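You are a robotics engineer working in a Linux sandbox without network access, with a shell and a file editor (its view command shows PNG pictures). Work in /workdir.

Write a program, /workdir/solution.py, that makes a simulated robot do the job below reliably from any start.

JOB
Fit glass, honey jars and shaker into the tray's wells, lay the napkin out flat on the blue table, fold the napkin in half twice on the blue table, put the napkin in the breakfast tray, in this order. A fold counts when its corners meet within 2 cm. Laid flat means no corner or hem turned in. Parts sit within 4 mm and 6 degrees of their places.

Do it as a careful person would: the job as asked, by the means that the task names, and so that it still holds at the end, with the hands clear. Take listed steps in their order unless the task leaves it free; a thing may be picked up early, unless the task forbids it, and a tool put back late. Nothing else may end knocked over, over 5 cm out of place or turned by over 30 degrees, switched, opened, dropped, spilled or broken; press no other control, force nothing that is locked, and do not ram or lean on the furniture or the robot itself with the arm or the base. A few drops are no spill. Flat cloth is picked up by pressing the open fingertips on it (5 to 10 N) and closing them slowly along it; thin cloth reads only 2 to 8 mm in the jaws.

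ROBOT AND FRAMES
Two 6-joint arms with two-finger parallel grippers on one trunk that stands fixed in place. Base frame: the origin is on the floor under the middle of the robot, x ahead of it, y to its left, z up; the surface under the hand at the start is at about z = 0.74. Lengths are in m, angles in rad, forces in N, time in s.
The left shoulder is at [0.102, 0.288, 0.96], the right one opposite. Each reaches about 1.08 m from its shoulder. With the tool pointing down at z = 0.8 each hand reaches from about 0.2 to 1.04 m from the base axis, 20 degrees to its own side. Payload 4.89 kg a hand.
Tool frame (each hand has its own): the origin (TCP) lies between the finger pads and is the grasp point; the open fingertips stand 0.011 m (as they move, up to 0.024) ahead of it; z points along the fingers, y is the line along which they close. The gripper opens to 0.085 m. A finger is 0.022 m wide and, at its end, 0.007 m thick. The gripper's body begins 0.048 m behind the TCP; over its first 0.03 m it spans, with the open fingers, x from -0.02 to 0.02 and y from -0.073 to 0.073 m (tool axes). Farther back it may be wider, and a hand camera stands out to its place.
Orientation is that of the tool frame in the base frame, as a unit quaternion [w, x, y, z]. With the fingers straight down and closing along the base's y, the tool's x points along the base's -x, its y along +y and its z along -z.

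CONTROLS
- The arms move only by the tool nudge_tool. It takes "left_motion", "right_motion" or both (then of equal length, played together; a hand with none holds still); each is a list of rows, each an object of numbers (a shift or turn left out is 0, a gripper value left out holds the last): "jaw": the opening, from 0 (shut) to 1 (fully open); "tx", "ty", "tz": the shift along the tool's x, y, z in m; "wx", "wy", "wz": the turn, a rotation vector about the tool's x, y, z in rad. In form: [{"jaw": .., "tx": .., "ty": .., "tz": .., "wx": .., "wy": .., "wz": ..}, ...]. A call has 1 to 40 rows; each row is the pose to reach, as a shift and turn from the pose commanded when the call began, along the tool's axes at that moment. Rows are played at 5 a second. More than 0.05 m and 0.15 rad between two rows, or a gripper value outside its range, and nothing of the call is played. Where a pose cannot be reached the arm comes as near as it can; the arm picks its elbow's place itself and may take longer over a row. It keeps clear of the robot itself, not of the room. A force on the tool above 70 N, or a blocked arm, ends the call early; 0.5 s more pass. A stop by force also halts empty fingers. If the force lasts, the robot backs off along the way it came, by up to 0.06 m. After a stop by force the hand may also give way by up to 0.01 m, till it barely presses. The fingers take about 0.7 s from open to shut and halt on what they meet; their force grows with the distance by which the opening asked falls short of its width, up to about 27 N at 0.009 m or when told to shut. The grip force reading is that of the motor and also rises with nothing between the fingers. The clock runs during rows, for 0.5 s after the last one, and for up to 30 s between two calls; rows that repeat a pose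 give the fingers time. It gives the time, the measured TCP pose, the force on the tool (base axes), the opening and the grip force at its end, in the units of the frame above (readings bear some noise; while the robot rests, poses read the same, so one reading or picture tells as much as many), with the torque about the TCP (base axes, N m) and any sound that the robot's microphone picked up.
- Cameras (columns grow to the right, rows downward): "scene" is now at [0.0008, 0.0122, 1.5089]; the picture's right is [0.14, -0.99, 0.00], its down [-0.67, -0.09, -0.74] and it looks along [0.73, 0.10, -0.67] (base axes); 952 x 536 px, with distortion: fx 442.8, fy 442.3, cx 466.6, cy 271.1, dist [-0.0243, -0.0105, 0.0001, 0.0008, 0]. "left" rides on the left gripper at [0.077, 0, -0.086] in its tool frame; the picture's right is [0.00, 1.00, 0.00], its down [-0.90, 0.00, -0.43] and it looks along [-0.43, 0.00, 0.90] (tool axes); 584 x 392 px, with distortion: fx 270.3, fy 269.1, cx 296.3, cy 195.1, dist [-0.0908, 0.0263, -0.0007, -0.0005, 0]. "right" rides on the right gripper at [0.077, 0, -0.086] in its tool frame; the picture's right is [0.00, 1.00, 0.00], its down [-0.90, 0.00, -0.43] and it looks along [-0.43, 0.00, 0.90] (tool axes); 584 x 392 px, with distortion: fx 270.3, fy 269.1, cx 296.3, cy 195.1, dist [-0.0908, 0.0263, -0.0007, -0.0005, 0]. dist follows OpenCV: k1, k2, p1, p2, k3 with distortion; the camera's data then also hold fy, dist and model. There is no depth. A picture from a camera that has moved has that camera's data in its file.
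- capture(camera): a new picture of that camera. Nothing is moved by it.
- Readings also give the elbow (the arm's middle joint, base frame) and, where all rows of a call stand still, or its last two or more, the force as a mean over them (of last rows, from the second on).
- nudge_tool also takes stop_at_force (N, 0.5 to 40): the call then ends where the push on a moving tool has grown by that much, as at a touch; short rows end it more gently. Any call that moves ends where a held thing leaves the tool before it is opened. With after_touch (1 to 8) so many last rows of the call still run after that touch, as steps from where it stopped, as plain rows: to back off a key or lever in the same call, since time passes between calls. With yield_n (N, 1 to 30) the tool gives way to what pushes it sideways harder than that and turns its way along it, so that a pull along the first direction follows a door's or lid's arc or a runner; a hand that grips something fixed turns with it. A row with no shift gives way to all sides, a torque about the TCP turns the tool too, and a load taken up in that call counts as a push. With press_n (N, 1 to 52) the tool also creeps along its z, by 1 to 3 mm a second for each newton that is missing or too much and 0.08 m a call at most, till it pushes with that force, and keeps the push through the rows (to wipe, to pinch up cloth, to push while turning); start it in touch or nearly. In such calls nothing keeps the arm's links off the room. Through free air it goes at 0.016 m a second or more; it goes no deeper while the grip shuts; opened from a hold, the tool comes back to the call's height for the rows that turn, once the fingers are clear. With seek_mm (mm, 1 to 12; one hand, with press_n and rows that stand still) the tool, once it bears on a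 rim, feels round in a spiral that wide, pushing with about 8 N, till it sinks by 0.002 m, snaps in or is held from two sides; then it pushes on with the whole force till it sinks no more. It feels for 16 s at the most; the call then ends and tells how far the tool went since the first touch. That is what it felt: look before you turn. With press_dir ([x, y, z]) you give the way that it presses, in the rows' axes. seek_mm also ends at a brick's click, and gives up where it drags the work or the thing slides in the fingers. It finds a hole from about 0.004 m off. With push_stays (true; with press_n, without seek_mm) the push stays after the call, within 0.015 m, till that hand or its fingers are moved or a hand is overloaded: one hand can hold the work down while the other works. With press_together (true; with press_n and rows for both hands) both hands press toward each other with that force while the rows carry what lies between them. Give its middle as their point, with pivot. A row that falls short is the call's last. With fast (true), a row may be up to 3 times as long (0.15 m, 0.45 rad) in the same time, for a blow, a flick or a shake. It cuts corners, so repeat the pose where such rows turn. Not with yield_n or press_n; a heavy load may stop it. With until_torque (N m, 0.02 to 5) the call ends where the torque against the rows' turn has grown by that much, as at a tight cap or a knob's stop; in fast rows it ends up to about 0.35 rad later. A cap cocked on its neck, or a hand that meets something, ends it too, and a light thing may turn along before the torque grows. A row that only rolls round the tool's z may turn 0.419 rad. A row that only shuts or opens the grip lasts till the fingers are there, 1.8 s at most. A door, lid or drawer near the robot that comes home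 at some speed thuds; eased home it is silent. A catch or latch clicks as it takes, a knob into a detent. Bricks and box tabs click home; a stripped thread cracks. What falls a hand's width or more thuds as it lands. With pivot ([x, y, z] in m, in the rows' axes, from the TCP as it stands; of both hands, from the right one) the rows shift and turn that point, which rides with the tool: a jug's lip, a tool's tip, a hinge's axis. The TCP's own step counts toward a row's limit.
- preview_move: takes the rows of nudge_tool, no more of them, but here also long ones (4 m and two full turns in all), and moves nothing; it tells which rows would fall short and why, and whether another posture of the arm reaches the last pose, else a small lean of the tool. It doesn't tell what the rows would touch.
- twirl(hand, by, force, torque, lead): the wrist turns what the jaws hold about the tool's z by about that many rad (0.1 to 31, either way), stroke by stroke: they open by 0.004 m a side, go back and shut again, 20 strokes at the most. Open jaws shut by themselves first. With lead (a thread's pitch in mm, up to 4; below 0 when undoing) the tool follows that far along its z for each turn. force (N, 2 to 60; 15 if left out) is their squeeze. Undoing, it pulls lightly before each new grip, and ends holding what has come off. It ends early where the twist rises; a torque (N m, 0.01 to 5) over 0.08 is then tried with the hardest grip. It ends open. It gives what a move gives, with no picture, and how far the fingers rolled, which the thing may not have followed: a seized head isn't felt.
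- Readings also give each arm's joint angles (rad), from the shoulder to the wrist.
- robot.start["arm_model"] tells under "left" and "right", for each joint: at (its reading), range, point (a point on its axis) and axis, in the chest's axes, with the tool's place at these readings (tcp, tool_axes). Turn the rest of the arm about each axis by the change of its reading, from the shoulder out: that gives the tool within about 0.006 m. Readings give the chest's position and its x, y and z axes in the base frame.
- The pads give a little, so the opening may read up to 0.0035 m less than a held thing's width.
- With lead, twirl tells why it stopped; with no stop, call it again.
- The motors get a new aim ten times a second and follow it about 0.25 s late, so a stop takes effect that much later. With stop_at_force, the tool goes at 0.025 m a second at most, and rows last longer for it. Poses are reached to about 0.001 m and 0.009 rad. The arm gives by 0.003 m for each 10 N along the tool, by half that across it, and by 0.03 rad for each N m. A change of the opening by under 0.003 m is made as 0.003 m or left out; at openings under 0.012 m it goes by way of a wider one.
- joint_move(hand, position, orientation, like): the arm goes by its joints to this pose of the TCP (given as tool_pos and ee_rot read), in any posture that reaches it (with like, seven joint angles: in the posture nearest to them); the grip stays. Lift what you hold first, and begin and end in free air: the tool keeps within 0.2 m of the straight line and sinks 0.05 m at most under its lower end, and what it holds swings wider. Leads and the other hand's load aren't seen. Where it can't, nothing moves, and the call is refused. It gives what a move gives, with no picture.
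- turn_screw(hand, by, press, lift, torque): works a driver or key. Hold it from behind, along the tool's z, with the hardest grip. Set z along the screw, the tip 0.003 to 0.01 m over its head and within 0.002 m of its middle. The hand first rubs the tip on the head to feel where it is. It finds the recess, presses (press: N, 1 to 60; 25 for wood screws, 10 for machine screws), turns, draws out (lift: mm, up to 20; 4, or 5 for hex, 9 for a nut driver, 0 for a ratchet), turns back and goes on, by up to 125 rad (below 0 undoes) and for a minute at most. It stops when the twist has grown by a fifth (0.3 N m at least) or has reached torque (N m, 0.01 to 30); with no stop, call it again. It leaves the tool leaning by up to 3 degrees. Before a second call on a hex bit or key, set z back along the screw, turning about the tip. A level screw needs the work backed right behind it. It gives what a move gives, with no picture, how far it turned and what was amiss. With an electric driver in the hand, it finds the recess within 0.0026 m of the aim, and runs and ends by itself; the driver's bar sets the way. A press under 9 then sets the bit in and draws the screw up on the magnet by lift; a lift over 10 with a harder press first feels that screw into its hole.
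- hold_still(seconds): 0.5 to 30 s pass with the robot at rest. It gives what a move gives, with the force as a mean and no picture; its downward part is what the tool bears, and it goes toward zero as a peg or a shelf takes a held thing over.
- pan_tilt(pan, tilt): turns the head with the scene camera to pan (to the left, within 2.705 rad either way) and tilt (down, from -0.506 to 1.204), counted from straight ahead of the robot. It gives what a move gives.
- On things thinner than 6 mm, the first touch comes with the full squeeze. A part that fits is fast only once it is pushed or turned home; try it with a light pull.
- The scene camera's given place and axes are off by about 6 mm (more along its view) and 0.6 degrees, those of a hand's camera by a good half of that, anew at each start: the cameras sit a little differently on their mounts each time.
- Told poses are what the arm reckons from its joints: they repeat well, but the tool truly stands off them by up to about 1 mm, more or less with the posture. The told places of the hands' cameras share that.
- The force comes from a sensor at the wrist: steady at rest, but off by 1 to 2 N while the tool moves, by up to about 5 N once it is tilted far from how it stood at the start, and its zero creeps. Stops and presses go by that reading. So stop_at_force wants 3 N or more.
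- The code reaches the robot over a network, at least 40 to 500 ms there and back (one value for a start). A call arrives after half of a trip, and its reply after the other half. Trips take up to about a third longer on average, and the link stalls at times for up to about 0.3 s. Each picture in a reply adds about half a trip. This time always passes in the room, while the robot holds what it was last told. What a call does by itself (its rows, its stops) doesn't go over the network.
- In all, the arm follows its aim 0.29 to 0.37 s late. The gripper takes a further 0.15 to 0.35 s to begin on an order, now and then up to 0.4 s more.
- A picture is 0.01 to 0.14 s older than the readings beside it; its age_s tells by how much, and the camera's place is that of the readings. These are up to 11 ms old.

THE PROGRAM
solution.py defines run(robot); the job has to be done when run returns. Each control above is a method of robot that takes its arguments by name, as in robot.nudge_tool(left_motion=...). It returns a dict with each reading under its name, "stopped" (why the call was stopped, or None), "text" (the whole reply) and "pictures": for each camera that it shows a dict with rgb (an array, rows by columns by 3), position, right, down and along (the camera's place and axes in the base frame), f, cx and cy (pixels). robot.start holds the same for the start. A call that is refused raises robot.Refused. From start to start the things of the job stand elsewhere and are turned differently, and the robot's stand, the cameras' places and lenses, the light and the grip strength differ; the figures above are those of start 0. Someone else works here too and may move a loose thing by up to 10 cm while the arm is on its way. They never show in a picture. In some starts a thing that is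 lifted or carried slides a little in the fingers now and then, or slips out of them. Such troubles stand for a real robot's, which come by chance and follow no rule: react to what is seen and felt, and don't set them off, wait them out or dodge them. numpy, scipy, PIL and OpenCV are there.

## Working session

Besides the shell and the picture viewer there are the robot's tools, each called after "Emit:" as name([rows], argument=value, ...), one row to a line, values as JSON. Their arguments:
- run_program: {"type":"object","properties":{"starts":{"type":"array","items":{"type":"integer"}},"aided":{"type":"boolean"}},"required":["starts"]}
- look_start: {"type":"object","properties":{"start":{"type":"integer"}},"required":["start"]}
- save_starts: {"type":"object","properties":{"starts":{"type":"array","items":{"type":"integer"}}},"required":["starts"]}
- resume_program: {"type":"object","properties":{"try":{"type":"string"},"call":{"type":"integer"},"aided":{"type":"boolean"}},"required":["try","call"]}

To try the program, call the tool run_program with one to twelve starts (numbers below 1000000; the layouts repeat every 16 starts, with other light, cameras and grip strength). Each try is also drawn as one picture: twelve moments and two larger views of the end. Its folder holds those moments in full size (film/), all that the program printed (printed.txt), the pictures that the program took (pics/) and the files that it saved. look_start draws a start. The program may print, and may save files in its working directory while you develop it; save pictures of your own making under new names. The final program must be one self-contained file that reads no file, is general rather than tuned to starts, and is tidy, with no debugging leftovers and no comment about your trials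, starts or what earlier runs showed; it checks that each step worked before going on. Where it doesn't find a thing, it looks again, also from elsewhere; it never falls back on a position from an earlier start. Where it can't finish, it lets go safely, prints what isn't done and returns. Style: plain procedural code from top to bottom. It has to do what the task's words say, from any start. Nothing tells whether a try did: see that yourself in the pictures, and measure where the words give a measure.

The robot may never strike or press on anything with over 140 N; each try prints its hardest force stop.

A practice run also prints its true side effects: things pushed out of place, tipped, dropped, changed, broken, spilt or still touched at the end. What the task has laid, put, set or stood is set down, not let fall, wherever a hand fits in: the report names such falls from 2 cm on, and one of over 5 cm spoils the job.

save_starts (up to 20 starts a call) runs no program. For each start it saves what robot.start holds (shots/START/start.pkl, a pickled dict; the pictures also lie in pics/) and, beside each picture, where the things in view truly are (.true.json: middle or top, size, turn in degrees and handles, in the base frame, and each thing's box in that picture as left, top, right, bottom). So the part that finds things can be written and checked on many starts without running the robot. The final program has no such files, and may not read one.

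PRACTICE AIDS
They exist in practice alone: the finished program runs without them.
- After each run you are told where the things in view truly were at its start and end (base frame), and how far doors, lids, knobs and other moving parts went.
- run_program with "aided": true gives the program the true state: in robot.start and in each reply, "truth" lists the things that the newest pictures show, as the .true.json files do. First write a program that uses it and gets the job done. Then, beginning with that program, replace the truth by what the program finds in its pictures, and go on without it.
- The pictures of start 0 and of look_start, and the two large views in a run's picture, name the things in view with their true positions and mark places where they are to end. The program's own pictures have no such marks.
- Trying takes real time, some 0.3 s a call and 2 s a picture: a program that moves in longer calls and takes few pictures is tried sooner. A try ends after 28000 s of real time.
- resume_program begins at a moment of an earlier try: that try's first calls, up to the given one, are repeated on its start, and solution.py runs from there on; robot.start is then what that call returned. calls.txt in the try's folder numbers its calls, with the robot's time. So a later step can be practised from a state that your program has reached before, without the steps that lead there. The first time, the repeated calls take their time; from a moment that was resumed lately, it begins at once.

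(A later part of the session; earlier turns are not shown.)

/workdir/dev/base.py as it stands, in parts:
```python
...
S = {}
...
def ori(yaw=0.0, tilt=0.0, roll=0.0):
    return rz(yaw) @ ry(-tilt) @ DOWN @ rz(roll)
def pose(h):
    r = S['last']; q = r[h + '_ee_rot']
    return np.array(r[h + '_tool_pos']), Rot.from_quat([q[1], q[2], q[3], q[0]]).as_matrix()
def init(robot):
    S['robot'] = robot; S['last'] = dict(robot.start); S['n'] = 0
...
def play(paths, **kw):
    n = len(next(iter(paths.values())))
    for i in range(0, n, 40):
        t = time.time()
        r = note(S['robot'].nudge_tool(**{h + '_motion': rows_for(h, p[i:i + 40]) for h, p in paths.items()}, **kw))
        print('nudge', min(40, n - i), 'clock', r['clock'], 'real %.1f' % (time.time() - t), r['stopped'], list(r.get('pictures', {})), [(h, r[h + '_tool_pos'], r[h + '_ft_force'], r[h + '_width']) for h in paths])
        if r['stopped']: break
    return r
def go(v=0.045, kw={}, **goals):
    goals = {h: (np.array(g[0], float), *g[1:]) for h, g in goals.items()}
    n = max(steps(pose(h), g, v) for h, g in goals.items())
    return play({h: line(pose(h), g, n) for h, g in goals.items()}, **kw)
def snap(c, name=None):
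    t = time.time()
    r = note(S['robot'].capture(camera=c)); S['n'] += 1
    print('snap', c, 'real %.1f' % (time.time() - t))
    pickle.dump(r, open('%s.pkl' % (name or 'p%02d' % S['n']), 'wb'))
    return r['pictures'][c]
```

Emit:
run_program(starts=[0], aided=true)

```text
start 0: the program ran to its end; ended at 13 s after 13 calls; force stops 0; side effects: none; picture: runs/002_start0/film.png
truly, at the start (base frame, m): breakfast tray middle [0.878, 0.423, 0.755], turned -180.0 degrees; juice glass middle [0.939, 0.218, 0.783], turned -108.0 degrees; honey jar middle [0.807, 0.239, 0.77], turned -107.0 degrees; honey jar middle [0.906, 0.116, 0.77], turned -121.0 degrees; salt shaker middle [0.81, 0.12, 0.773], turned -73.0 degrees; napkin middle [0.823, -0.12, 0.759], its own corners [[0.855, -0.084, 0.74], [0.915, -0.179, 0.743], [0.846, -0.227, 0.741], [0.706, -0.003, 0.742]], 25% lying open; blue table top [0.89, 0.1, 0.74], turned 0.0 degrees; breakfast tray top [0.84, 0.423, 0.746], turned -180.0 degrees; back right burner knob middle [0.522, 0.836, 0.869], turned to 0.0 degrees (shut 0.0, open 180.0)
truly, at the end (base frame, m): breakfast tray middle [0.878, 0.423, 0.755], turned -180.0 degrees; juice glass middle [0.939, 0.218, 0.783], turned -108.0 degrees; honey jar middle [0.807, 0.239, 0.77], turned -107.0 degrees; honey jar middle [0.906, 0.116, 0.77], turned -121.0 degrees; salt shaker middle [0.81, 0.12, 0.773], turned -73.0 degrees; napkin middle [0.823, -0.12, 0.759], its own corners [[0.855, -0.084, 0.74], [0.915, -0.179, 0.743], [0.846, -0.227, 0.741], [0.706, -0.003, 0.742]], 25% lying open; blue table top [0.89, 0.1, 0.74], turned 0.0 degrees; breakfast tray top [0.84, 0.423, 0.746], turned -180.0 degrees
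truly, parts that move: back right burner knob turns from 0 (shut) to 180 (open) degrees: 0 at the start, 0 to 0 on the way, 0 at the end
706, -0.003, 0.742]], 'lies_open': 0.25}, {'name': 'blue table', 'top': [0.89, 0.1, 0.74], 'size': [0.56, 0.94], 'yaw': 0.0}, {'name': 'breakfast tray', 'top': [0.84, 0.423, 0.746], 'size': [0.24, 0.244], 'yaw': -180.0}]
snap left real 0.7
snap right real 0.6
nudge 4 clock 3.6 real 1.3 None [] [('left', [0.9301, 0.42, 0.8607], [0.0, -0.1, 0.3], 0.0852), ('right', [0.7798, -0.1203, 0.8603], [-0.4, -0.3, -0.1], 0.0852)]
snap left real 0.7
snap right real 0.6
nudge 21 clock 8.8 real 3.3 None [] [('left', [0.9495, 0.4203, 0.9503], [-0.1, 0.7, 1.0], 0.0852), ('right', [0.7, -0.3193, 0.9988], [0.3, 0.1, -0.8], 0.0852)]
snap left real 1.4
nudge 3 clock 10.2 real 1.4 None [] [('left', [0.9799, 0.4199, 0.8596], [-0.5, 0.5, 0.2], 0.0852)]
clock: 10.2
left_tool_pos: [0.9799, 0.4199, 0.8596]
left_ee_rot: [0.039, 0.959, 0.141, 0.242]
left_ft_force: [-0.5, 0.5, 0.2]
left_ft_torque: [-0.04, -0.07, 0.0]
left_width: 0.0852
left_grasp_force: 0.0
left_joint angles: [-0.169, 0.979, 0.0, 1.045, 2.513, 1.487, -2.995]
left_elbow: [0.409, 0.4719, 1.197]
right_tool_pos: [0.6998, -0.3196, 0.999]
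right_ee_rot: [0.0, 0.0, 1.0, 0.0]
right_ft_force: [0.0, 0.1, -1.1]
right_ft_torque: [0.0, 0.01, -0.01]
right_width: 0.0852
right_grasp_force: 0.2
right_joint angles: [-0.052, 0.38, 0.0, 1.484, 1.866, 1.571, -0.054]
right_elbow: [0.218, -0.4209, 1.3541]
left joints allow a turn about the tool's z of: [0.0, -5.934]
chest position: [0.0002, -0.0, 0.9599]
chest axes: [[1.0, 0.0, -0.0001], [0.0, 1.0, 0.0], [0.0001, 0.0, 1.0]]
head pan, tilt: [0.14, 0.74]
snap left real 0.7
nudge 7 clock 12.5 real 1.8 None [] [('left', [0.8202, 0.1995, 0.9485], [-0.4, 0.9, 1.1], 0.0852)]
clock: 12.5
left_tool_pos: [0.8202, 0.1995, 0.9485]
left_ee_rot: [0.035, 0.958, 0.141, 0.248]
left_ft_force: [-0.4, 0.9, 1.1]
left_ft_torque: [-0.09, 0.01, -0.04]
left_width: 0.0852
left_grasp_force: 0.1
left_joint angles: [0.133, 0.602, 0.0, 1.499, 2.604, 1.639, -2.733]
left_elbow: [0.2981, 0.381, 1.3101]
right_tool_pos: [0.6998, -0.3196, 0.9989]
right_ee_rot: [0.0, 0.0, 1.0, 0.0]
right_ft_force: [0.1, -0.1, -0.2]
right_ft_torque: [0.02, 0.02, 0.01]
right_width: 0.0852
right_grasp_force: 0.0
right_joint angles: [-0.052, 0.382, 0.0, 1.482, 1.864, 1.571, -0.054]
right_elbow: [0.218, -0.4209, 1.3541]
left joints allow a turn about the tool's z of: [0.175, -5.76]
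chest position: [0.0001, -0.0, 0.9599]
chest axes: [[1.0, 0.0, 0.0], [0.0, 1.0, 0.0], [0.0, 0.0, 1.0]]
head pan, tilt: [0.14, 0.74]
snap left real 0.7
snap scene real 1.5
```

```bash
cd /workdir; ls -R runs/002_start0; head -c 2500 runs/002_start0/printed.txt; cat runs/002_start0/calls.txt
```

```text
runs/002_start0:
calls.txt
film
film.png
p01.pkl
p02.pkl
p03.pkl
p04.pkl
p05.pkl
p06.pkl
p07.pkl
p08.pkl
pics
printed.txt
solution.py

runs/002_start0/film:
00_0s.png
01_0s.png
02_9s.png
03_9s.png
04_9s.png
05_9s.png
06_13s.png
07_13s.png
08_13s.png
09_13s.png
10_13s.png
11_13s.png

runs/002_start0/pics:
000_left.json
000_left.png
000_right.json
000_right.png
000_scene.json
000_scene.png
002_left.json
002_left.png
003_right.json
003_right.png
005_left.json
005_left.png
006_right.json
006_right.png
009_left.json
009_left.png
011_left.json
011_left.png
013_left.json
013_left.png
014_scene.json
014_scene.png
nudge 6 clock 1.9 real 1.6 None [] [('left', [0.8003, 0.4198, 0.9801], [0.0, -0.2, 0.3], 0.0852), ('right', [0.7404, -0.1198, 0.9506], [0.2, -0.4, -0.3], 0.0852)]
clock: 1.9
left_tool_pos: [0.8003, 0.4198, 0.9801]
left_ee_rot: [-0.002, 0.001, 1.0, 0.001]
left_ft_force: [0.0, -0.2, 0.3]
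left_ft_torque: [0.02, -0.02, 0.02]
left_width: 0.0852
left_grasp_force: 0.1
left_joint angles: [-0.182, 0.618, 0.0, 1.169, 1.782, 1.573, -0.183]
left_elbow: [0.3031, 0.4571, 1.307]
right_tool_pos: [0.7404, -0.1198, 0.9506]
right_ee_rot: [0.0, 0.0, 1.0, 0.0]
right_ft_force: [0.2, -0.4, -0.3]
right_ft_torque: [0.09, 0.02, 0.01]
right_width: 0.0852
right_grasp_force: 0.1
right_joint angles: [0.234, 0.642, 0.0, 1.206, 1.848, 1.571, 0.234]
right_elbow: [0.3061, -0.3541, 1.3]
left joints allow a turn about the tool's z of: [2.793, -3.142]
right joints allow a turn about the tool's z of: [2.793, -3.142]
chest position: [0.0001, -0.0, 0.9599]
chest axes: [[1.0, -0.0001, 0.0], [0.0001, 1.0, 0.0001], [0.0, -0.0001, 1.0]]
head pan, tilt: [0.14, 0.74]
dict_keys(['stopped', 'text', 'clock', 'left_tool_pos', 'left_ee_rot', 'left_ft_force', 'left_ft_torque', 'left_width', 'left_grasp_force', 'left_joint angles', 'left_elbow', 'right_tool_pos', 'right_ee_rot', 'right_ft_force', 'right_ft_torque', 'right_width', 'right_grasp_force', 'right_joint angles', 'right_elbow', "left joints allow a turn about the tool's z of", "right joints allow a turn about the tool's z of", 'chest position', 'chest axes', 'head pan, tilt', 'truth', 'pictures'])
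[{'name': 'breakfast tray', 'centre': [0.878, 0.423, 0.755], 'size': [0.332, 0.26, 0.03], 'yaw': -180.0, 'tilt': 0, 'foot_top_z': [0.74, 0.77]}, {'name': 'juice glass', 'centre': [0.939, 0.218, 0.783], 'size': [0.058, 0.057, 0.085], 'yaw': -108.0, 'tilt': 0, 'foot_top_z': [0.74, 0.825]}, {'name': 'honey jar', 'centre': [0.807, 0.239, 0.77], 'size': [0.042, 0.042, 0.06], 'yaw': -107.0, 'tilt': 0, 'foot_top_z': [0.74, 0.8]}, {'name': 'honey jar', 'centre': [0.906, 0.116, 0.77], 'size': [0.042, 0.042, 0.06], 'yaw': -121.0, 'tilt': 0, 'foot_top_z': [0.74, 0.8]}, {'name': 'salt shaker', 'centre': [0.81, 0.12, 0.773], 'size': [0.03, 0.03, 0.067], 'yaw': -73.0, 'tilt': 0, 'foot_top_z': [0.74, 0.807]}, {'name': 'napkin', 'centre': [0.823, -0.12, 0.759], 'corners': [[0.706, -0.003, 0.742], [0.673, -0.079, 0.759], [0.846, -0.227, 0.741], [0.938, -0.102, 0.744]], 'top_z': 0.797, 'own_corners': [[0.855, -0.084, 0.74], [0.915, -0.179, 0.743], [0.846, -0.227, 0.741], [01 1.9 s nudge_tool
2 2.0 s capture
3 2.1 s capture
4 3.6 s nudge_tool
5 3.7 s capture
6 3.8 s capture
7 8.8 s nudge_tool
8 8.9 s capture
9 10.2 s nudge_tool
10 10.3 s capture
11 12.5 s nudge_tool
12 12.5 s capture
13 12.7 s capture
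```

```bash
cd /workdir; cat > dev/mont.py <<'EOF'
import sys,cv2,numpy as np
out=sys.argv[1]; cols=int(sys.argv[2]); sc=float(sys.argv[3]); ims=[]
for f in sys.argv[4:]:
    im=cv2.imread(f); im=cv2.resize(im,None,fx=sc,fy=sc,interpolation=cv2.INTER_CUBIC if sc>1 else cv2.INTER_AREA)
    cv2.putText(im,f.split('/')[-1][:-4],(5,15),0,0.5,(0,0,255),1); ims.append(im)
H=max(i.shape[0] for i in ims); W=max(i.shape[1] for i in ims)
rows=(len(ims)+cols-1)//cols
M=np.zeros((H*rows,W*cols,3),np.uint8)
for k,i in enumerate(ims): M[k//cols*H:k//cols*H+i.shape[0],k%cols*W:k%cols*W+i.shape[1]]=i
cv2.imwrite(out,M)
EOF
P=runs/002_start0/pics; python3 dev/mont.py v/a.png 2 1.5 $P/002_left.png $P/005_left.png $P/009_left.png $P/011_left.png;  python3 dev/mont.py v/b.png 2 1.5 $P/003_right.png $P/006_right.png $P/013_left.png
```

```text
(no output)
```

View /workdir/v/a.png

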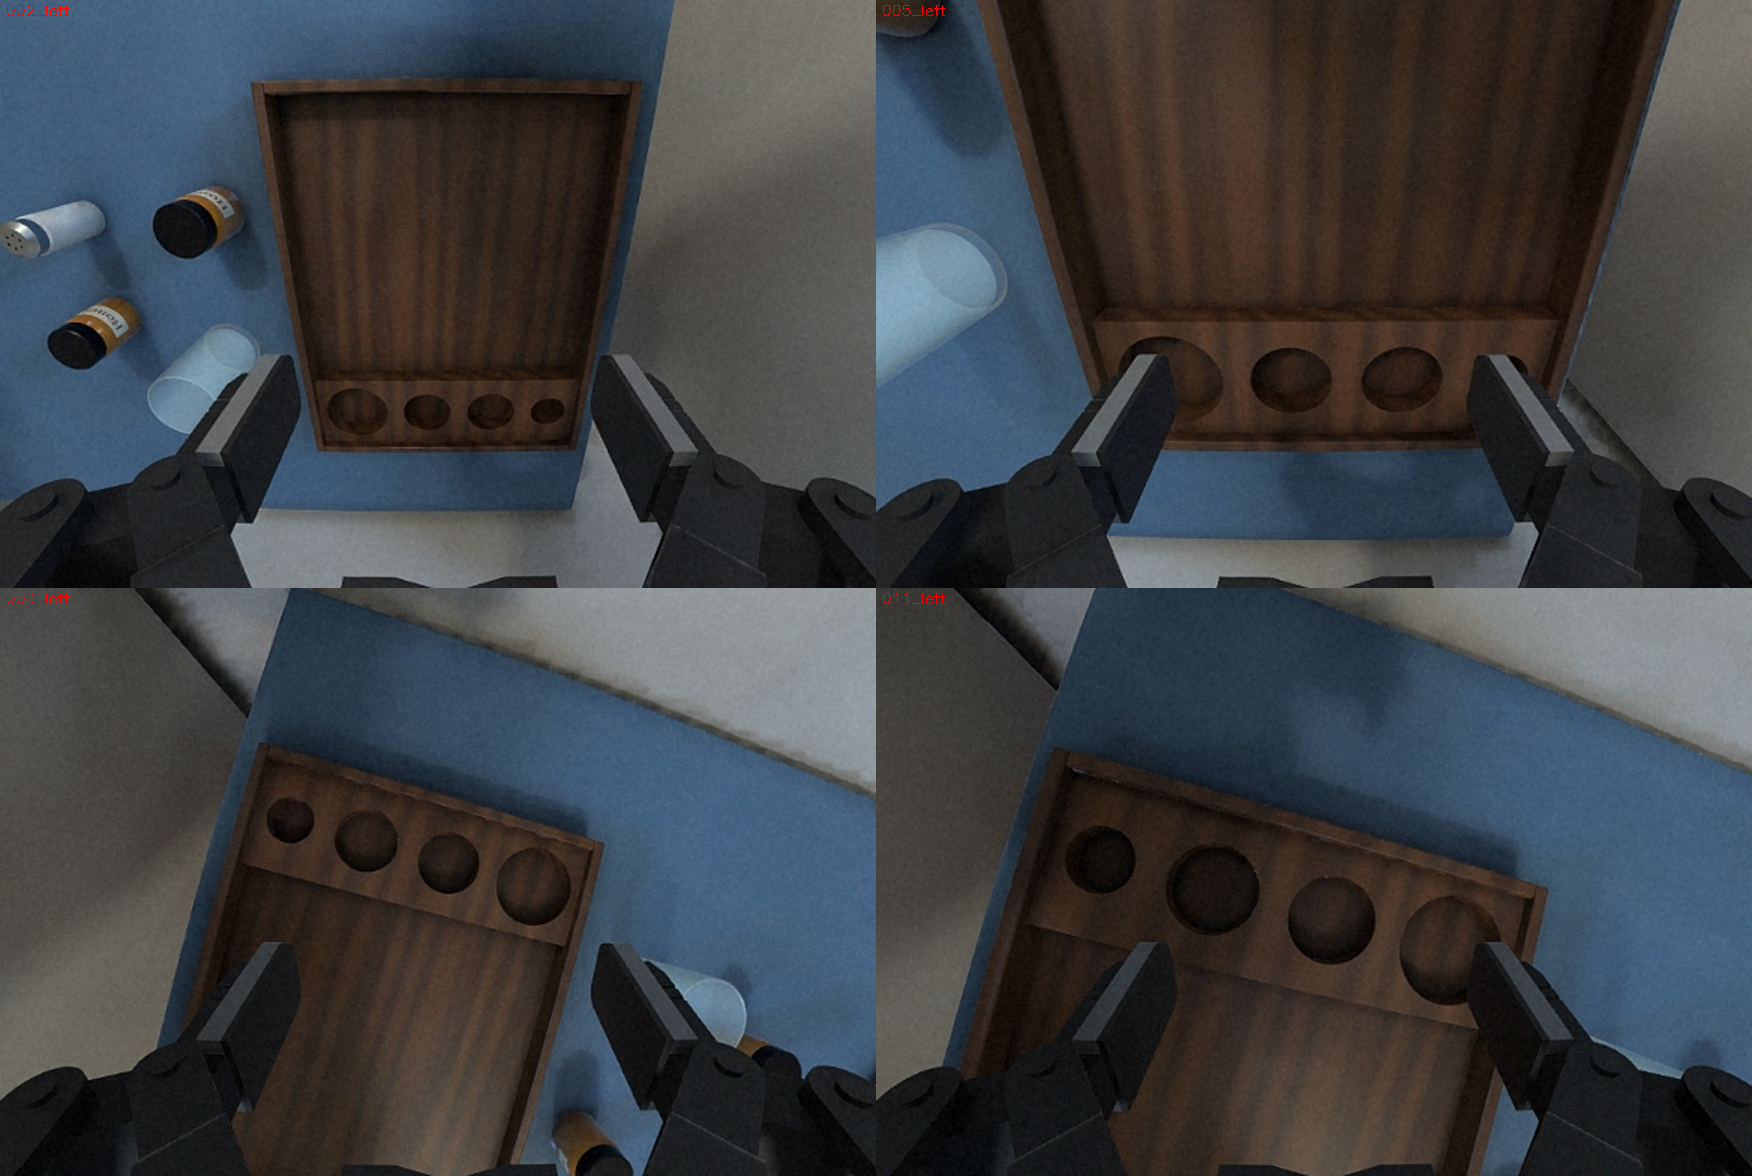

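View /workdir/v/b.png

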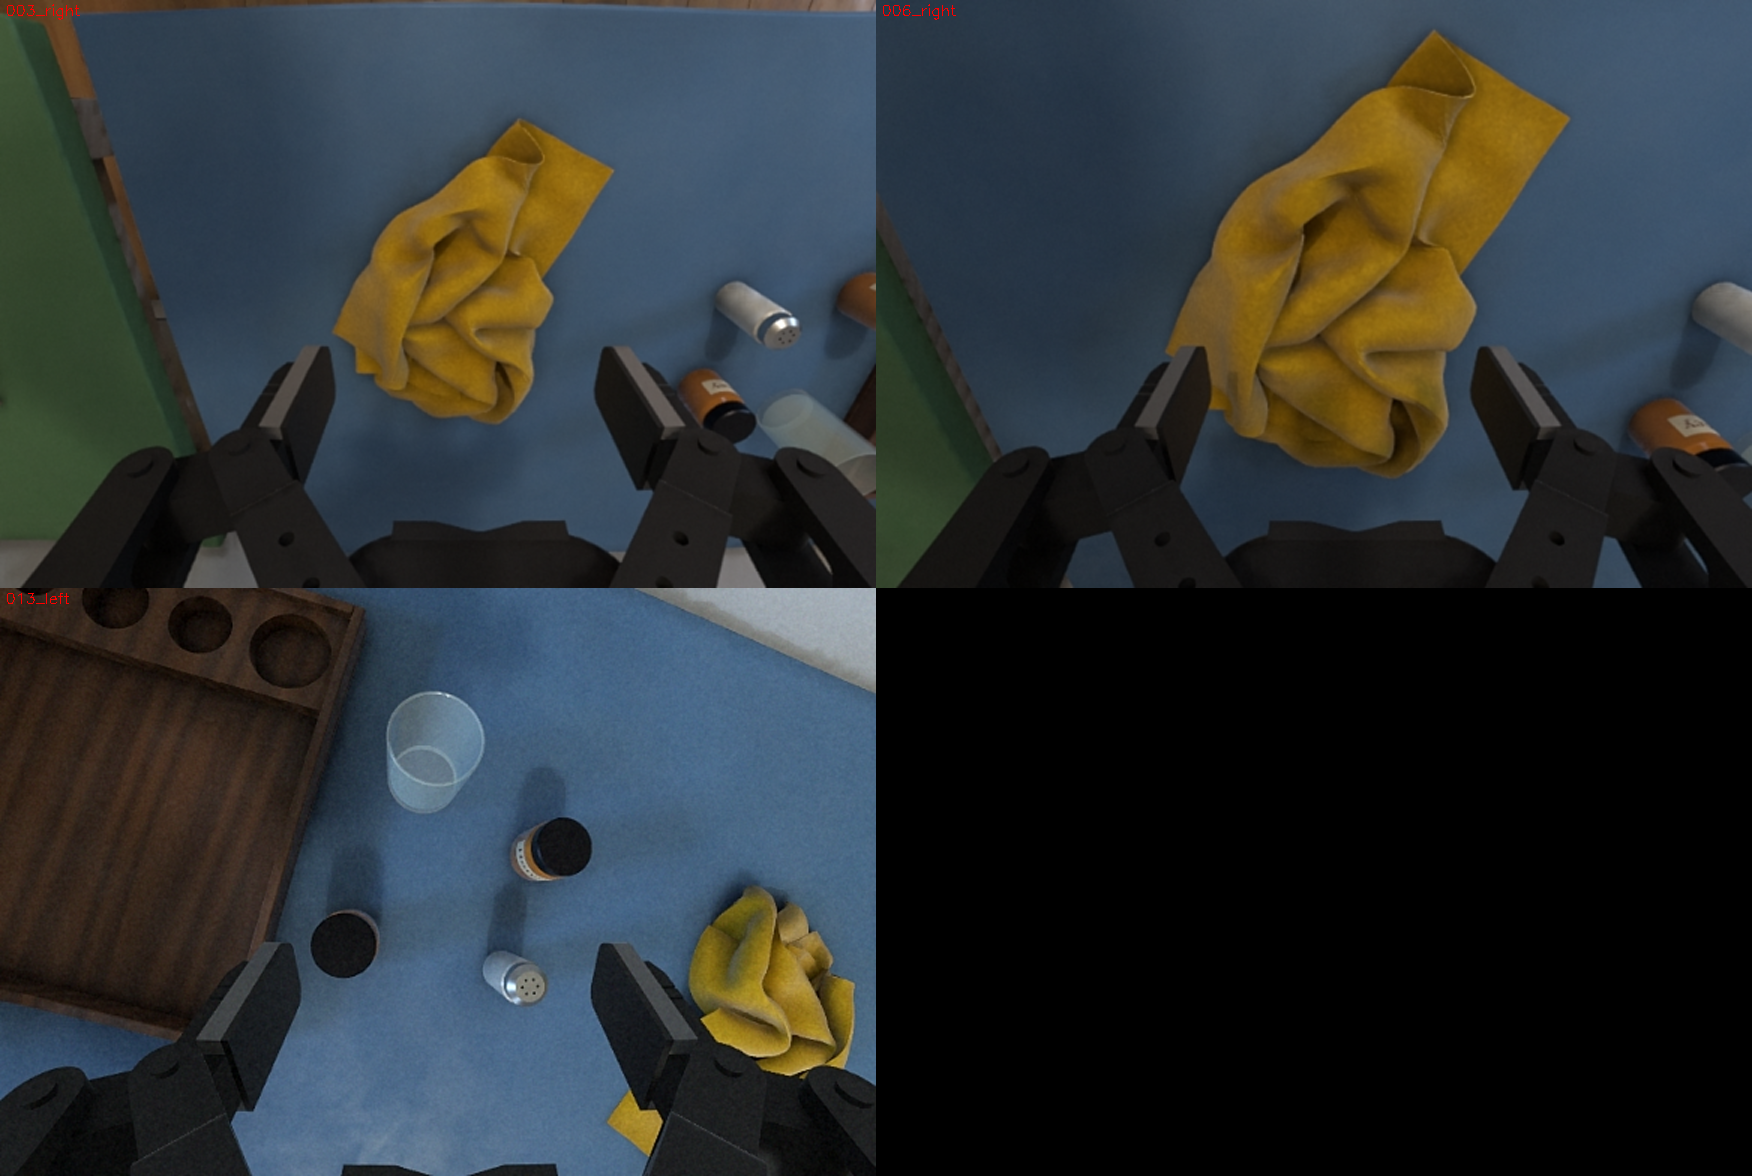

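View /workdir/runs/002_start0/film.png

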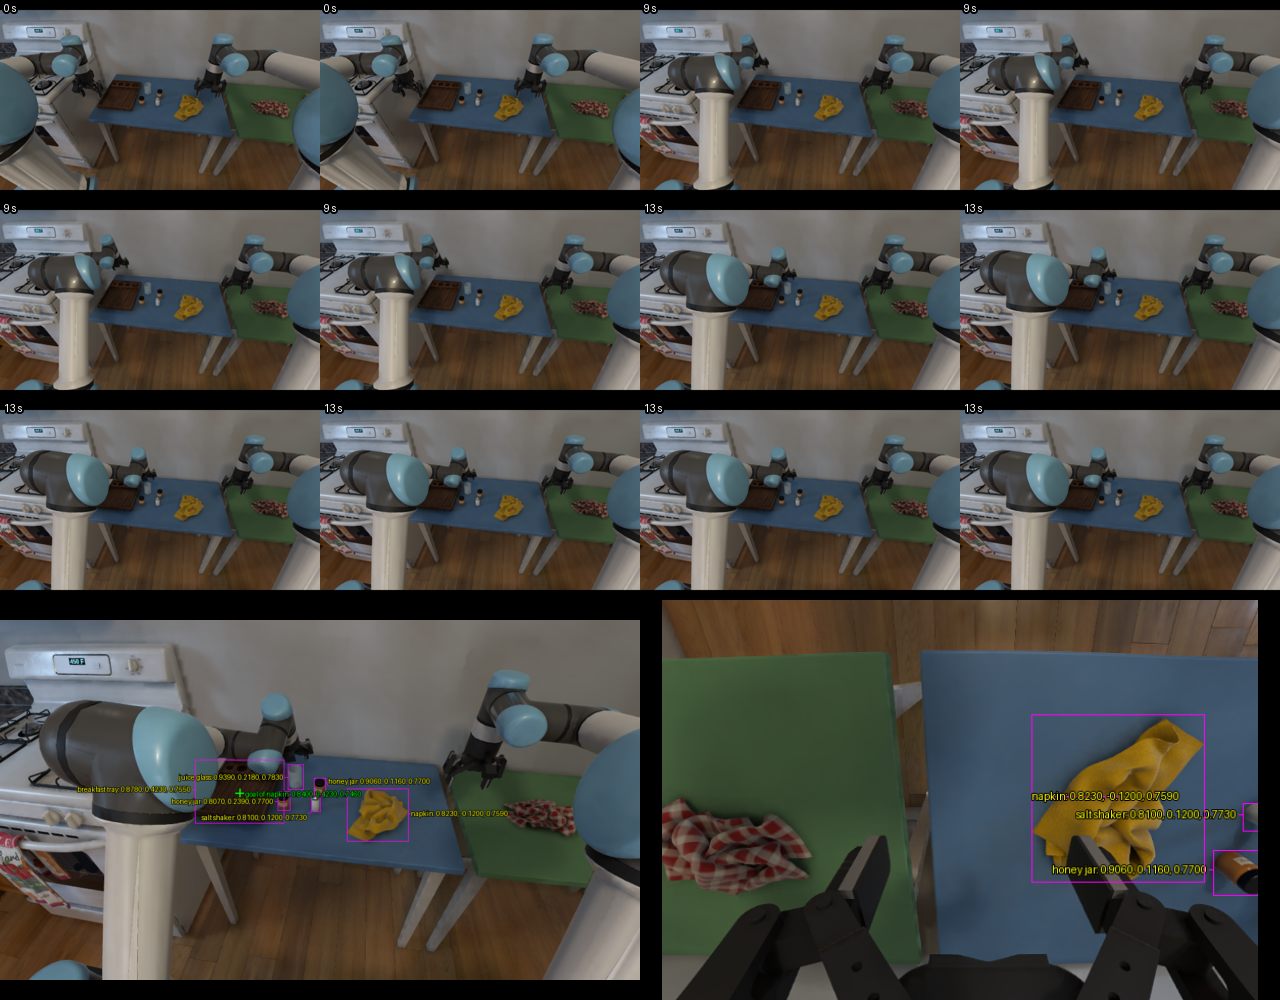

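```bash
cd /workdir; cat >> dev/base.py <<'EOF'
def napkin():
    for t in S['last'].get('truth', []):
        if t['name'] == 'napkin':
            print('NAPKIN', {k: t[k] for k in t if k not in ('name', 'box')}); return t
def jaw(h, w, n=1, **kw):
    p, R = pose(h); w0 = S['last'][h + '_width']
    return play({h: [(p, R, min(1, max(0, (w0 + (w - w0) * k / n) / 0.085))) for k in range(1, n + 1)]}, **kw)
def pinch(h, xy, R, w=0.035, f=7, z=0.74):
    go(**{h: ([xy[0], xy[1], z + 0.07], R, w / 0.085)})
    go(**{h: ([xy[0], xy[1], z + 0.035], R)})
    go(v=0.005, kw=dict(stop_at_force=4), **{h: ([xy[0], xy[1], z + 0.005], R)})
    p, R = pose(h)
    js = [w / 0.085] * 3 + list(np.linspace(w / 0.085, 0, 12)) + [0] * 3
    r = play({h: [(p, R, j) for j in js]}, press_n=f)
    print(r['text'])
def look_at(cam, target, up=(0, 0, 1)):
    cam = np.array(cam, float); a = np.array(target, float) - cam; a /= np.linalg.norm(a)
    d = -np.array(up, float); d -= a * (d @ a); d /= np.linalg.norm(d)
    r = np.cross(d, a)
    C = np.array([[0, 1, 0], [-0.902, 0, -0.431], [-0.431, 0, 0.902]]).T
    R = Rot.from_matrix(np.array([r, d, a]).T @ C.T).as_matrix()
    return cam - R @ np.array([0.077, 0, -0.086]), R
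EOF
cat > dev/e2.py <<'EOF'
def run(robot):
    init(robot)
    go(right=([0.71, -0.028, 0.90], ori(0, 0, -np.pi/2+0.2)), left=([0.70, 0.30, 1.0], ori()))
    snap('right')
    pinch('right', [0.711, -0.028], pose('right')[1])
    snap('right'); napkin()
    go(v=0.02, right=([0.711, -0.028, 0.82], pose('right')[1]))
    snap('right'); napkin()
    go(v=0.03, right=([0.76, -0.1, 1.05], pose('right')[1]))
    snap('scene'); napkin()
    go(v=0.03, right=([0.76, -0.1, 1.25], pose('right')[1]))
    snap('scene'); napkin()
    snap('right')
    go(left=([0.70, 0.25, 1.05], ori(-np.pi/2+0.3, 1.2, 0)))
    snap('left'); napkin()
    print(S['last']['text'])
EOF
cat dev/base.py dev/e2.py > solution.py
```

```text
(no output)
```

Emit:
run_program(starts=[0], aided=true)

```text
start 0: the program ran to its end; ended at 23 s after 16 calls; force stops 0; side effects: napkin is still touched; picture: runs/003_start0/film.png
truly, at the start (base frame, m): breakfast tray middle [0.878, 0.423, 0.755], turned -180.0 degrees; juice glass middle [0.939, 0.218, 0.783], turned -108.0 degrees; honey jar middle [0.807, 0.239, 0.77], turned -107.0 degrees; honey jar middle [0.906, 0.116, 0.77], turned -121.0 degrees; salt shaker middle [0.81, 0.12, 0.773], turned -73.0 degrees; napkin middle [0.823, -0.12, 0.759], its own corners [[0.855, -0.084, 0.74], [0.915, -0.179, 0.743], [0.846, -0.227, 0.741], [0.706, -0.003, 0.742]], 25% lying open; blue table top [0.89, 0.1, 0.74], turned 0.0 degrees; breakfast tray top [0.84, 0.423, 0.746], turned -180.0 degrees; back right burner knob middle [0.522, 0.836, 0.869], turned to 0.0 degrees (shut 0.0, open 180.0)
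truly, at the end (base frame, m): breakfast tray middle [0.878, 0.423, 0.755], turned -180.0 degrees; juice glass middle [0.939, 0.218, 0.783], turned -108.0 degrees; honey jar middle [0.807, 0.239, 0.77], turned -107.0 degrees; honey jar middle [0.906, 0.116, 0.77], turned -121.0 degrees; salt shaker middle [0.81, 0.12, 0.773], turned -73.0 degrees; napkin middle [0.766, -0.12, 0.946], its own corners [[0.685, -0.098, 0.848], [0.839, -0.207, 0.741], [0.73, -0.094, 0.872], [0.762, -0.081, 1.182]], 15% lying open; blue table top [0.89, 0.1, 0.74], turned 0.0 degrees; breakfast tray top [0.84, 0.423, 0.746], turned -180.0 degrees
truly, parts that move: back right burner knob turns from 0 (shut) to 180 (open) degrees: 0 at the start, 0 to 0 on the way, 0 at the end
1, -0.636, 0.772, 0.001]
right_ft_force: [1.4, -0.6, 6.7]
right_mean force: [1.23, -0.61, 6.97]
right_ft_torque: [0.09, -0.08, -0.01]
right_width: 0.0021
right_grasp_force: 18.4
right_joint angles: [0.365, 0.878, 0.0, 1.3, 2.178, 1.569, -1.016]
right_elbow: [0.3631, -0.2969, 1.231]
right joints allow a turn about the tool's z of: [4.014, -1.92]
chest position: [0.0, -0.0, 0.9599]
chest axes: [[1.0, 0.0, 0.0001], [0.0, 1.0, 0.0], [-0.0001, 0.0, 1.0]]
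head pan, tilt: [0.14, 0.74]
snap right real 1.4
NAPKIN {'centre': [0.822, -0.119, 0.759], 'corners': [[0.716, -0.008, 0.743], [0.668, -0.072, 0.748], [0.846, -0.226, 0.741], [0.938, -0.103, 0.744]], 'top_z': 0.797, 'own_corners': [[0.855, -0.084, 0.74], [0.915, -0.179, 0.743], [0.846, -0.226, 0.741], [0.716, -0.008, 0.743]], 'lies_open': 0.25}
nudge 3 clock 14.7 real 3.6 None [] [('right', [0.7101, -0.028, 0.8162], [0.1, -0.4, -0.9], 0.0021)]
snap right real 0.8
NAPKIN {'centre': [0.818, -0.119, 0.761], 'corners': [[0.713, -0.008, 0.794], [0.665, -0.093, 0.771], [0.848, -0.225, 0.741], [0.931, -0.086, 0.754]], 'top_z': 0.806, 'own_corners': [[0.855, -0.084, 0.74], [0.915, -0.179, 0.743], [0.848, -0.225, 0.741], [0.713, -0.008, 0.794]], 'lies_open': 0.27}
nudge 9 clock 17.3 real 7.0 None [] [('right', [0.759, -0.1006, 1.0502], [-0.2, 0.0, -1.5], 0.0021)]
snap scene real 1.5
NAPKIN {'centre': [0.81, -0.133, 0.824], 'corners': [[0.769, -0.051, 0.911], [0.713, -0.212, 0.741], [0.798, -0.247, 0.765], [0.919, -0.083, 0.744]], 'top_z': 1.04, 'own_corners': [[0.834, -0.086, 0.741], [0.917, -0.171, 0.747], [0.713, -0.212, 0.741], [0.762, -0.08, 1.028]], 'lies_open': 0.22}
nudge 7 clock 19.4 real 5.3 None [] [('right', [0.7586, -0.1008, 1.2043], [0.1, -0.1, -0.9], 0.0021)]
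snap scene real 1.3
NAPKIN {'centre': [0.765, -0.121, 0.946], 'corners': [[0.751, -0.03, 0.837], [0.656, -0.146, 0.886], [0.847, -0.214, 0.741], [0.858, -0.092, 0.792]], 'top_z': 1.194, 'own_corners': [[0.688, -0.093, 0.847], [0.847, -0.214, 0.741], [0.719, -0.097, 0.872], [0.762, -0.081, 1.182]], 'lies_open': 0.17}
snap right real 1.0
nudge 13 clock 23.1 real 6.8 None [] [('left', [0.6998, 0.2504, 1.0496], [-0.8, -0.4, -1.3], 0.0852)]
snap left real 0.9
NAPKIN {'centre': [0.766, -0.121, 0.946], 'corners': [[0.734, -0.04, 0.839], [0.663, -0.136, 0.884], [0.839, -0.207, 0.741], [0.862, -0.102, 0.786]], 'top_z': 1.195, 'own_corners': [[0.686, -0.098, 0.848], [0.839, -0.207, 0.741], [0.73, -0.095, 0.871], [0.762, -0.08, 1.182]], 'lies_open': 0.15}
taken
```

```bash
cd /workdir; R=runs/003_start0; cut -c1-220 $R/printed.txt | head -30; tail -25 $R/printed.txt; ls $R/pics/*.png; python3 dev/mont.py v/a.png 3 1 $(ls $R/pics/*.png | tail -n +4)
```

```text
nudge 10 clock 2.7 real 2.1 None [] [('right', [0.7104, -0.0277, 0.8995], [0.6, -0.6, 0.2], 0.0852), ('left', [0.6998, 0.2999, 0.9999], [0.8, -0.1, 0.5], 0.0852)]
snap right real 0.9
nudge 2 clock 4.6 real 1.1 None [] [('right', [0.7109, -0.0284, 0.8111], [0.1, -0.6, -0.5], 0.0357)]
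nudge 1 clock 5.5 real 0.6 None [] [('right', [0.7109, -0.0277, 0.7745], [0.2, -0.4, -0.1], 0.0357)]
nudge 6 clock 7.0 real 3.1 stopped in row 4 (right hand): the force on the tool changed by as much as was asked; the commanded pose now lies on the row's line, as far along as the tool got [] [('right', [0.7116, -0.028, 
nudge 18 clock 13.3 real 11.9 None [] [('right', [0.7122, -0.0276, 0.7657], [1.4, -0.6, 6.7], 0.0021)]
clock: 13.3
left_tool_pos: [0.6998, 0.3, 0.9998]
left_ee_rot: [0.0, 0.001, 1.0, 0.0]
left_ft_force: [0.0, 0.2, 0.8]
left_mean force: [0.12, 0.12, 0.71]
left_ft_torque: [-0.05, 0.0, 0.0]
left_width: 0.0852
left_grasp_force: 0.1
left_joint angles: [-0.021, 0.389, 0.0, 1.47, 1.857, 1.571, -0.024]
left_elbow: [0.2209, 0.4171, 1.3529]
right_tool_pos: [0.7122, -0.0276, 0.7657]
right_ee_rot: [0.001, -0.636, 0.772, 0.001]
right_ft_force: [1.4, -0.6, 6.7]
right_mean force: [1.23, -0.61, 6.97]
right_ft_torque: [0.09, -0.08, -0.01]
right_width: 0.0021
right_grasp_force: 18.4
right_joint angles: [0.365, 0.878, 0.0, 1.3, 2.178, 1.569, -1.016]
right_elbow: [0.3631, -0.2969, 1.231]
right joints allow a turn about the tool's z of: [4.014, -1.92]
chest position: [0.0, -0.0, 0.9599]
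chest axes: [[1.0, 0.0, 0.0001], [0.0, 1.0, 0.0], [-0.0001, 0.0, 1.0]]
head pan, tilt: [0.14, 0.74]
snap right real 1.4
right_ft_torque: [0.09, -0.08, -0.01]
right_width: 0.0021
right_grasp_force: 18.4
right_joint angles: [0.365, 0.878, 0.0, 1.3, 2.178, 1.569, -1.016]
right_elbow: [0.3631, -0.2969, 1.231]
right joints allow a turn about the tool's z of: [4.014, -1.92]
chest position: [0.0, -0.0, 0.9599]
chest axes: [[1.0, 0.0, 0.0001], [0.0, 1.0, 0.0], [-0.0001, 0.0, 1.0]]
head pan, tilt: [0.14, 0.74]
snap right real 1.4
NAPKIN {'centre': [0.822, -0.119, 0.759], 'corners': [[0.716, -0.008, 0.743], [0.668, -0.072, 0.748], [0.846, -0.226, 0.741], [0.938, -0.103, 0.744]], 'top_z': 0.797, 'own_corners': [[0.855, -0.084, 0.74], [0.915, -0.179, 0.743], [0.846, -0.226, 0.741], [0.716, -0.008, 0.743]], 'lies_open': 0.25}
nudge 3 clock 14.7 real 3.6 None [] [('right', [0.7101, -0.028, 0.8162], [0.1, -0.4, -0.9], 0.0021)]
snap right real 0.8
NAPKIN {'centre': [0.818, -0.119, 0.761], 'corners': [[0.713, -0.008, 0.794], [0.665, -0.093, 0.771], [0.848, -0.225, 0.741], [0.931, -0.086, 0.754]], 'top_z': 0.806, 'own_corners': [[0.855, -0.084, 0.74], [0.915, -0.179, 0.743], [0.848, -0.225, 0.741], [0.713, -0.008, 0.794]], 'lies_open': 0.27}
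nudge 9 clock 17.3 real 7.0 None [] [('right', [0.759, -0.1006, 1.0502], [-0.2, 0.0, -1.5], 0.0021)]
snap scene real 1.5
NAPKIN {'centre': [0.81, -0.133, 0.824], 'corners': [[0.769, -0.051, 0.911], [0.713, -0.212, 0.741], [0.798, -0.247, 0.765], [0.919, -0.083, 0.744]], 'top_z': 1.04, 'own_corners': [[0.834, -0.086, 0.741], [0.917, -0.171, 0.747], [0.713, -0.212, 0.741], [0.762, -0.08, 1.028]], 'lies_open': 0.22}
nudge 7 clock 19.4 real 5.3 None [] [('right', [0.7586, -0.1008, 1.2043], [0.1, -0.1, -0.9], 0.0021)]
snap scene real 1.3
NAPKIN {'centre': [0.765, -0.121, 0.946], 'corners': [[0.751, -0.03, 0.837], [0.656, -0.146, 0.886], [0.847, -0.214, 0.741], [0.858, -0.092, 0.792]], 'top_z': 1.194, 'own_corners': [[0.688, -0.093, 0.847], [0.847, -0.214, 0.741], [0.719, -0.097, 0.872], [0.762, -0.081, 1.182]], 'lies_open': 0.17}
snap right real 1.0
nudge 13 clock 23.1 real 6.8 None [] [('left', [0.6998, 0.2504, 1.0496], [-0.8, -0.4, -1.3], 0.0852)]
snap left real 0.9
NAPKIN {'centre': [0.766, -0.121, 0.946], 'corners': [[0.734, -0.04, 0.839], [0.663, -0.136, 0.884], [0.839, -0.207, 0.741], [0.862, -0.102, 0.786]], 'top_z': 1.195, 'own_corners': [[0.686, -0.098, 0.848], [0.839, -0.207, 0.741], [0.73, -0.095, 0.871], [0.762, -0.08, 1.182]], 'lies_open': 0.15}
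taken
runs/003_start0/pics/000_left.png
runs/003_start0/pics/000_right.png
runs/003_start0/pics/000_scene.png
runs/003_start0/pics/002_right.png
runs/003_start0/pics/009_right.png
runs/003_start0/pics/011_right.png
runs/003_start0/pics/013_scene.png
runs/003_start0/pics/015_scene.png
runs/003_start0/pics/016_right.png
runs/003_start0/pics/018_left.png
```

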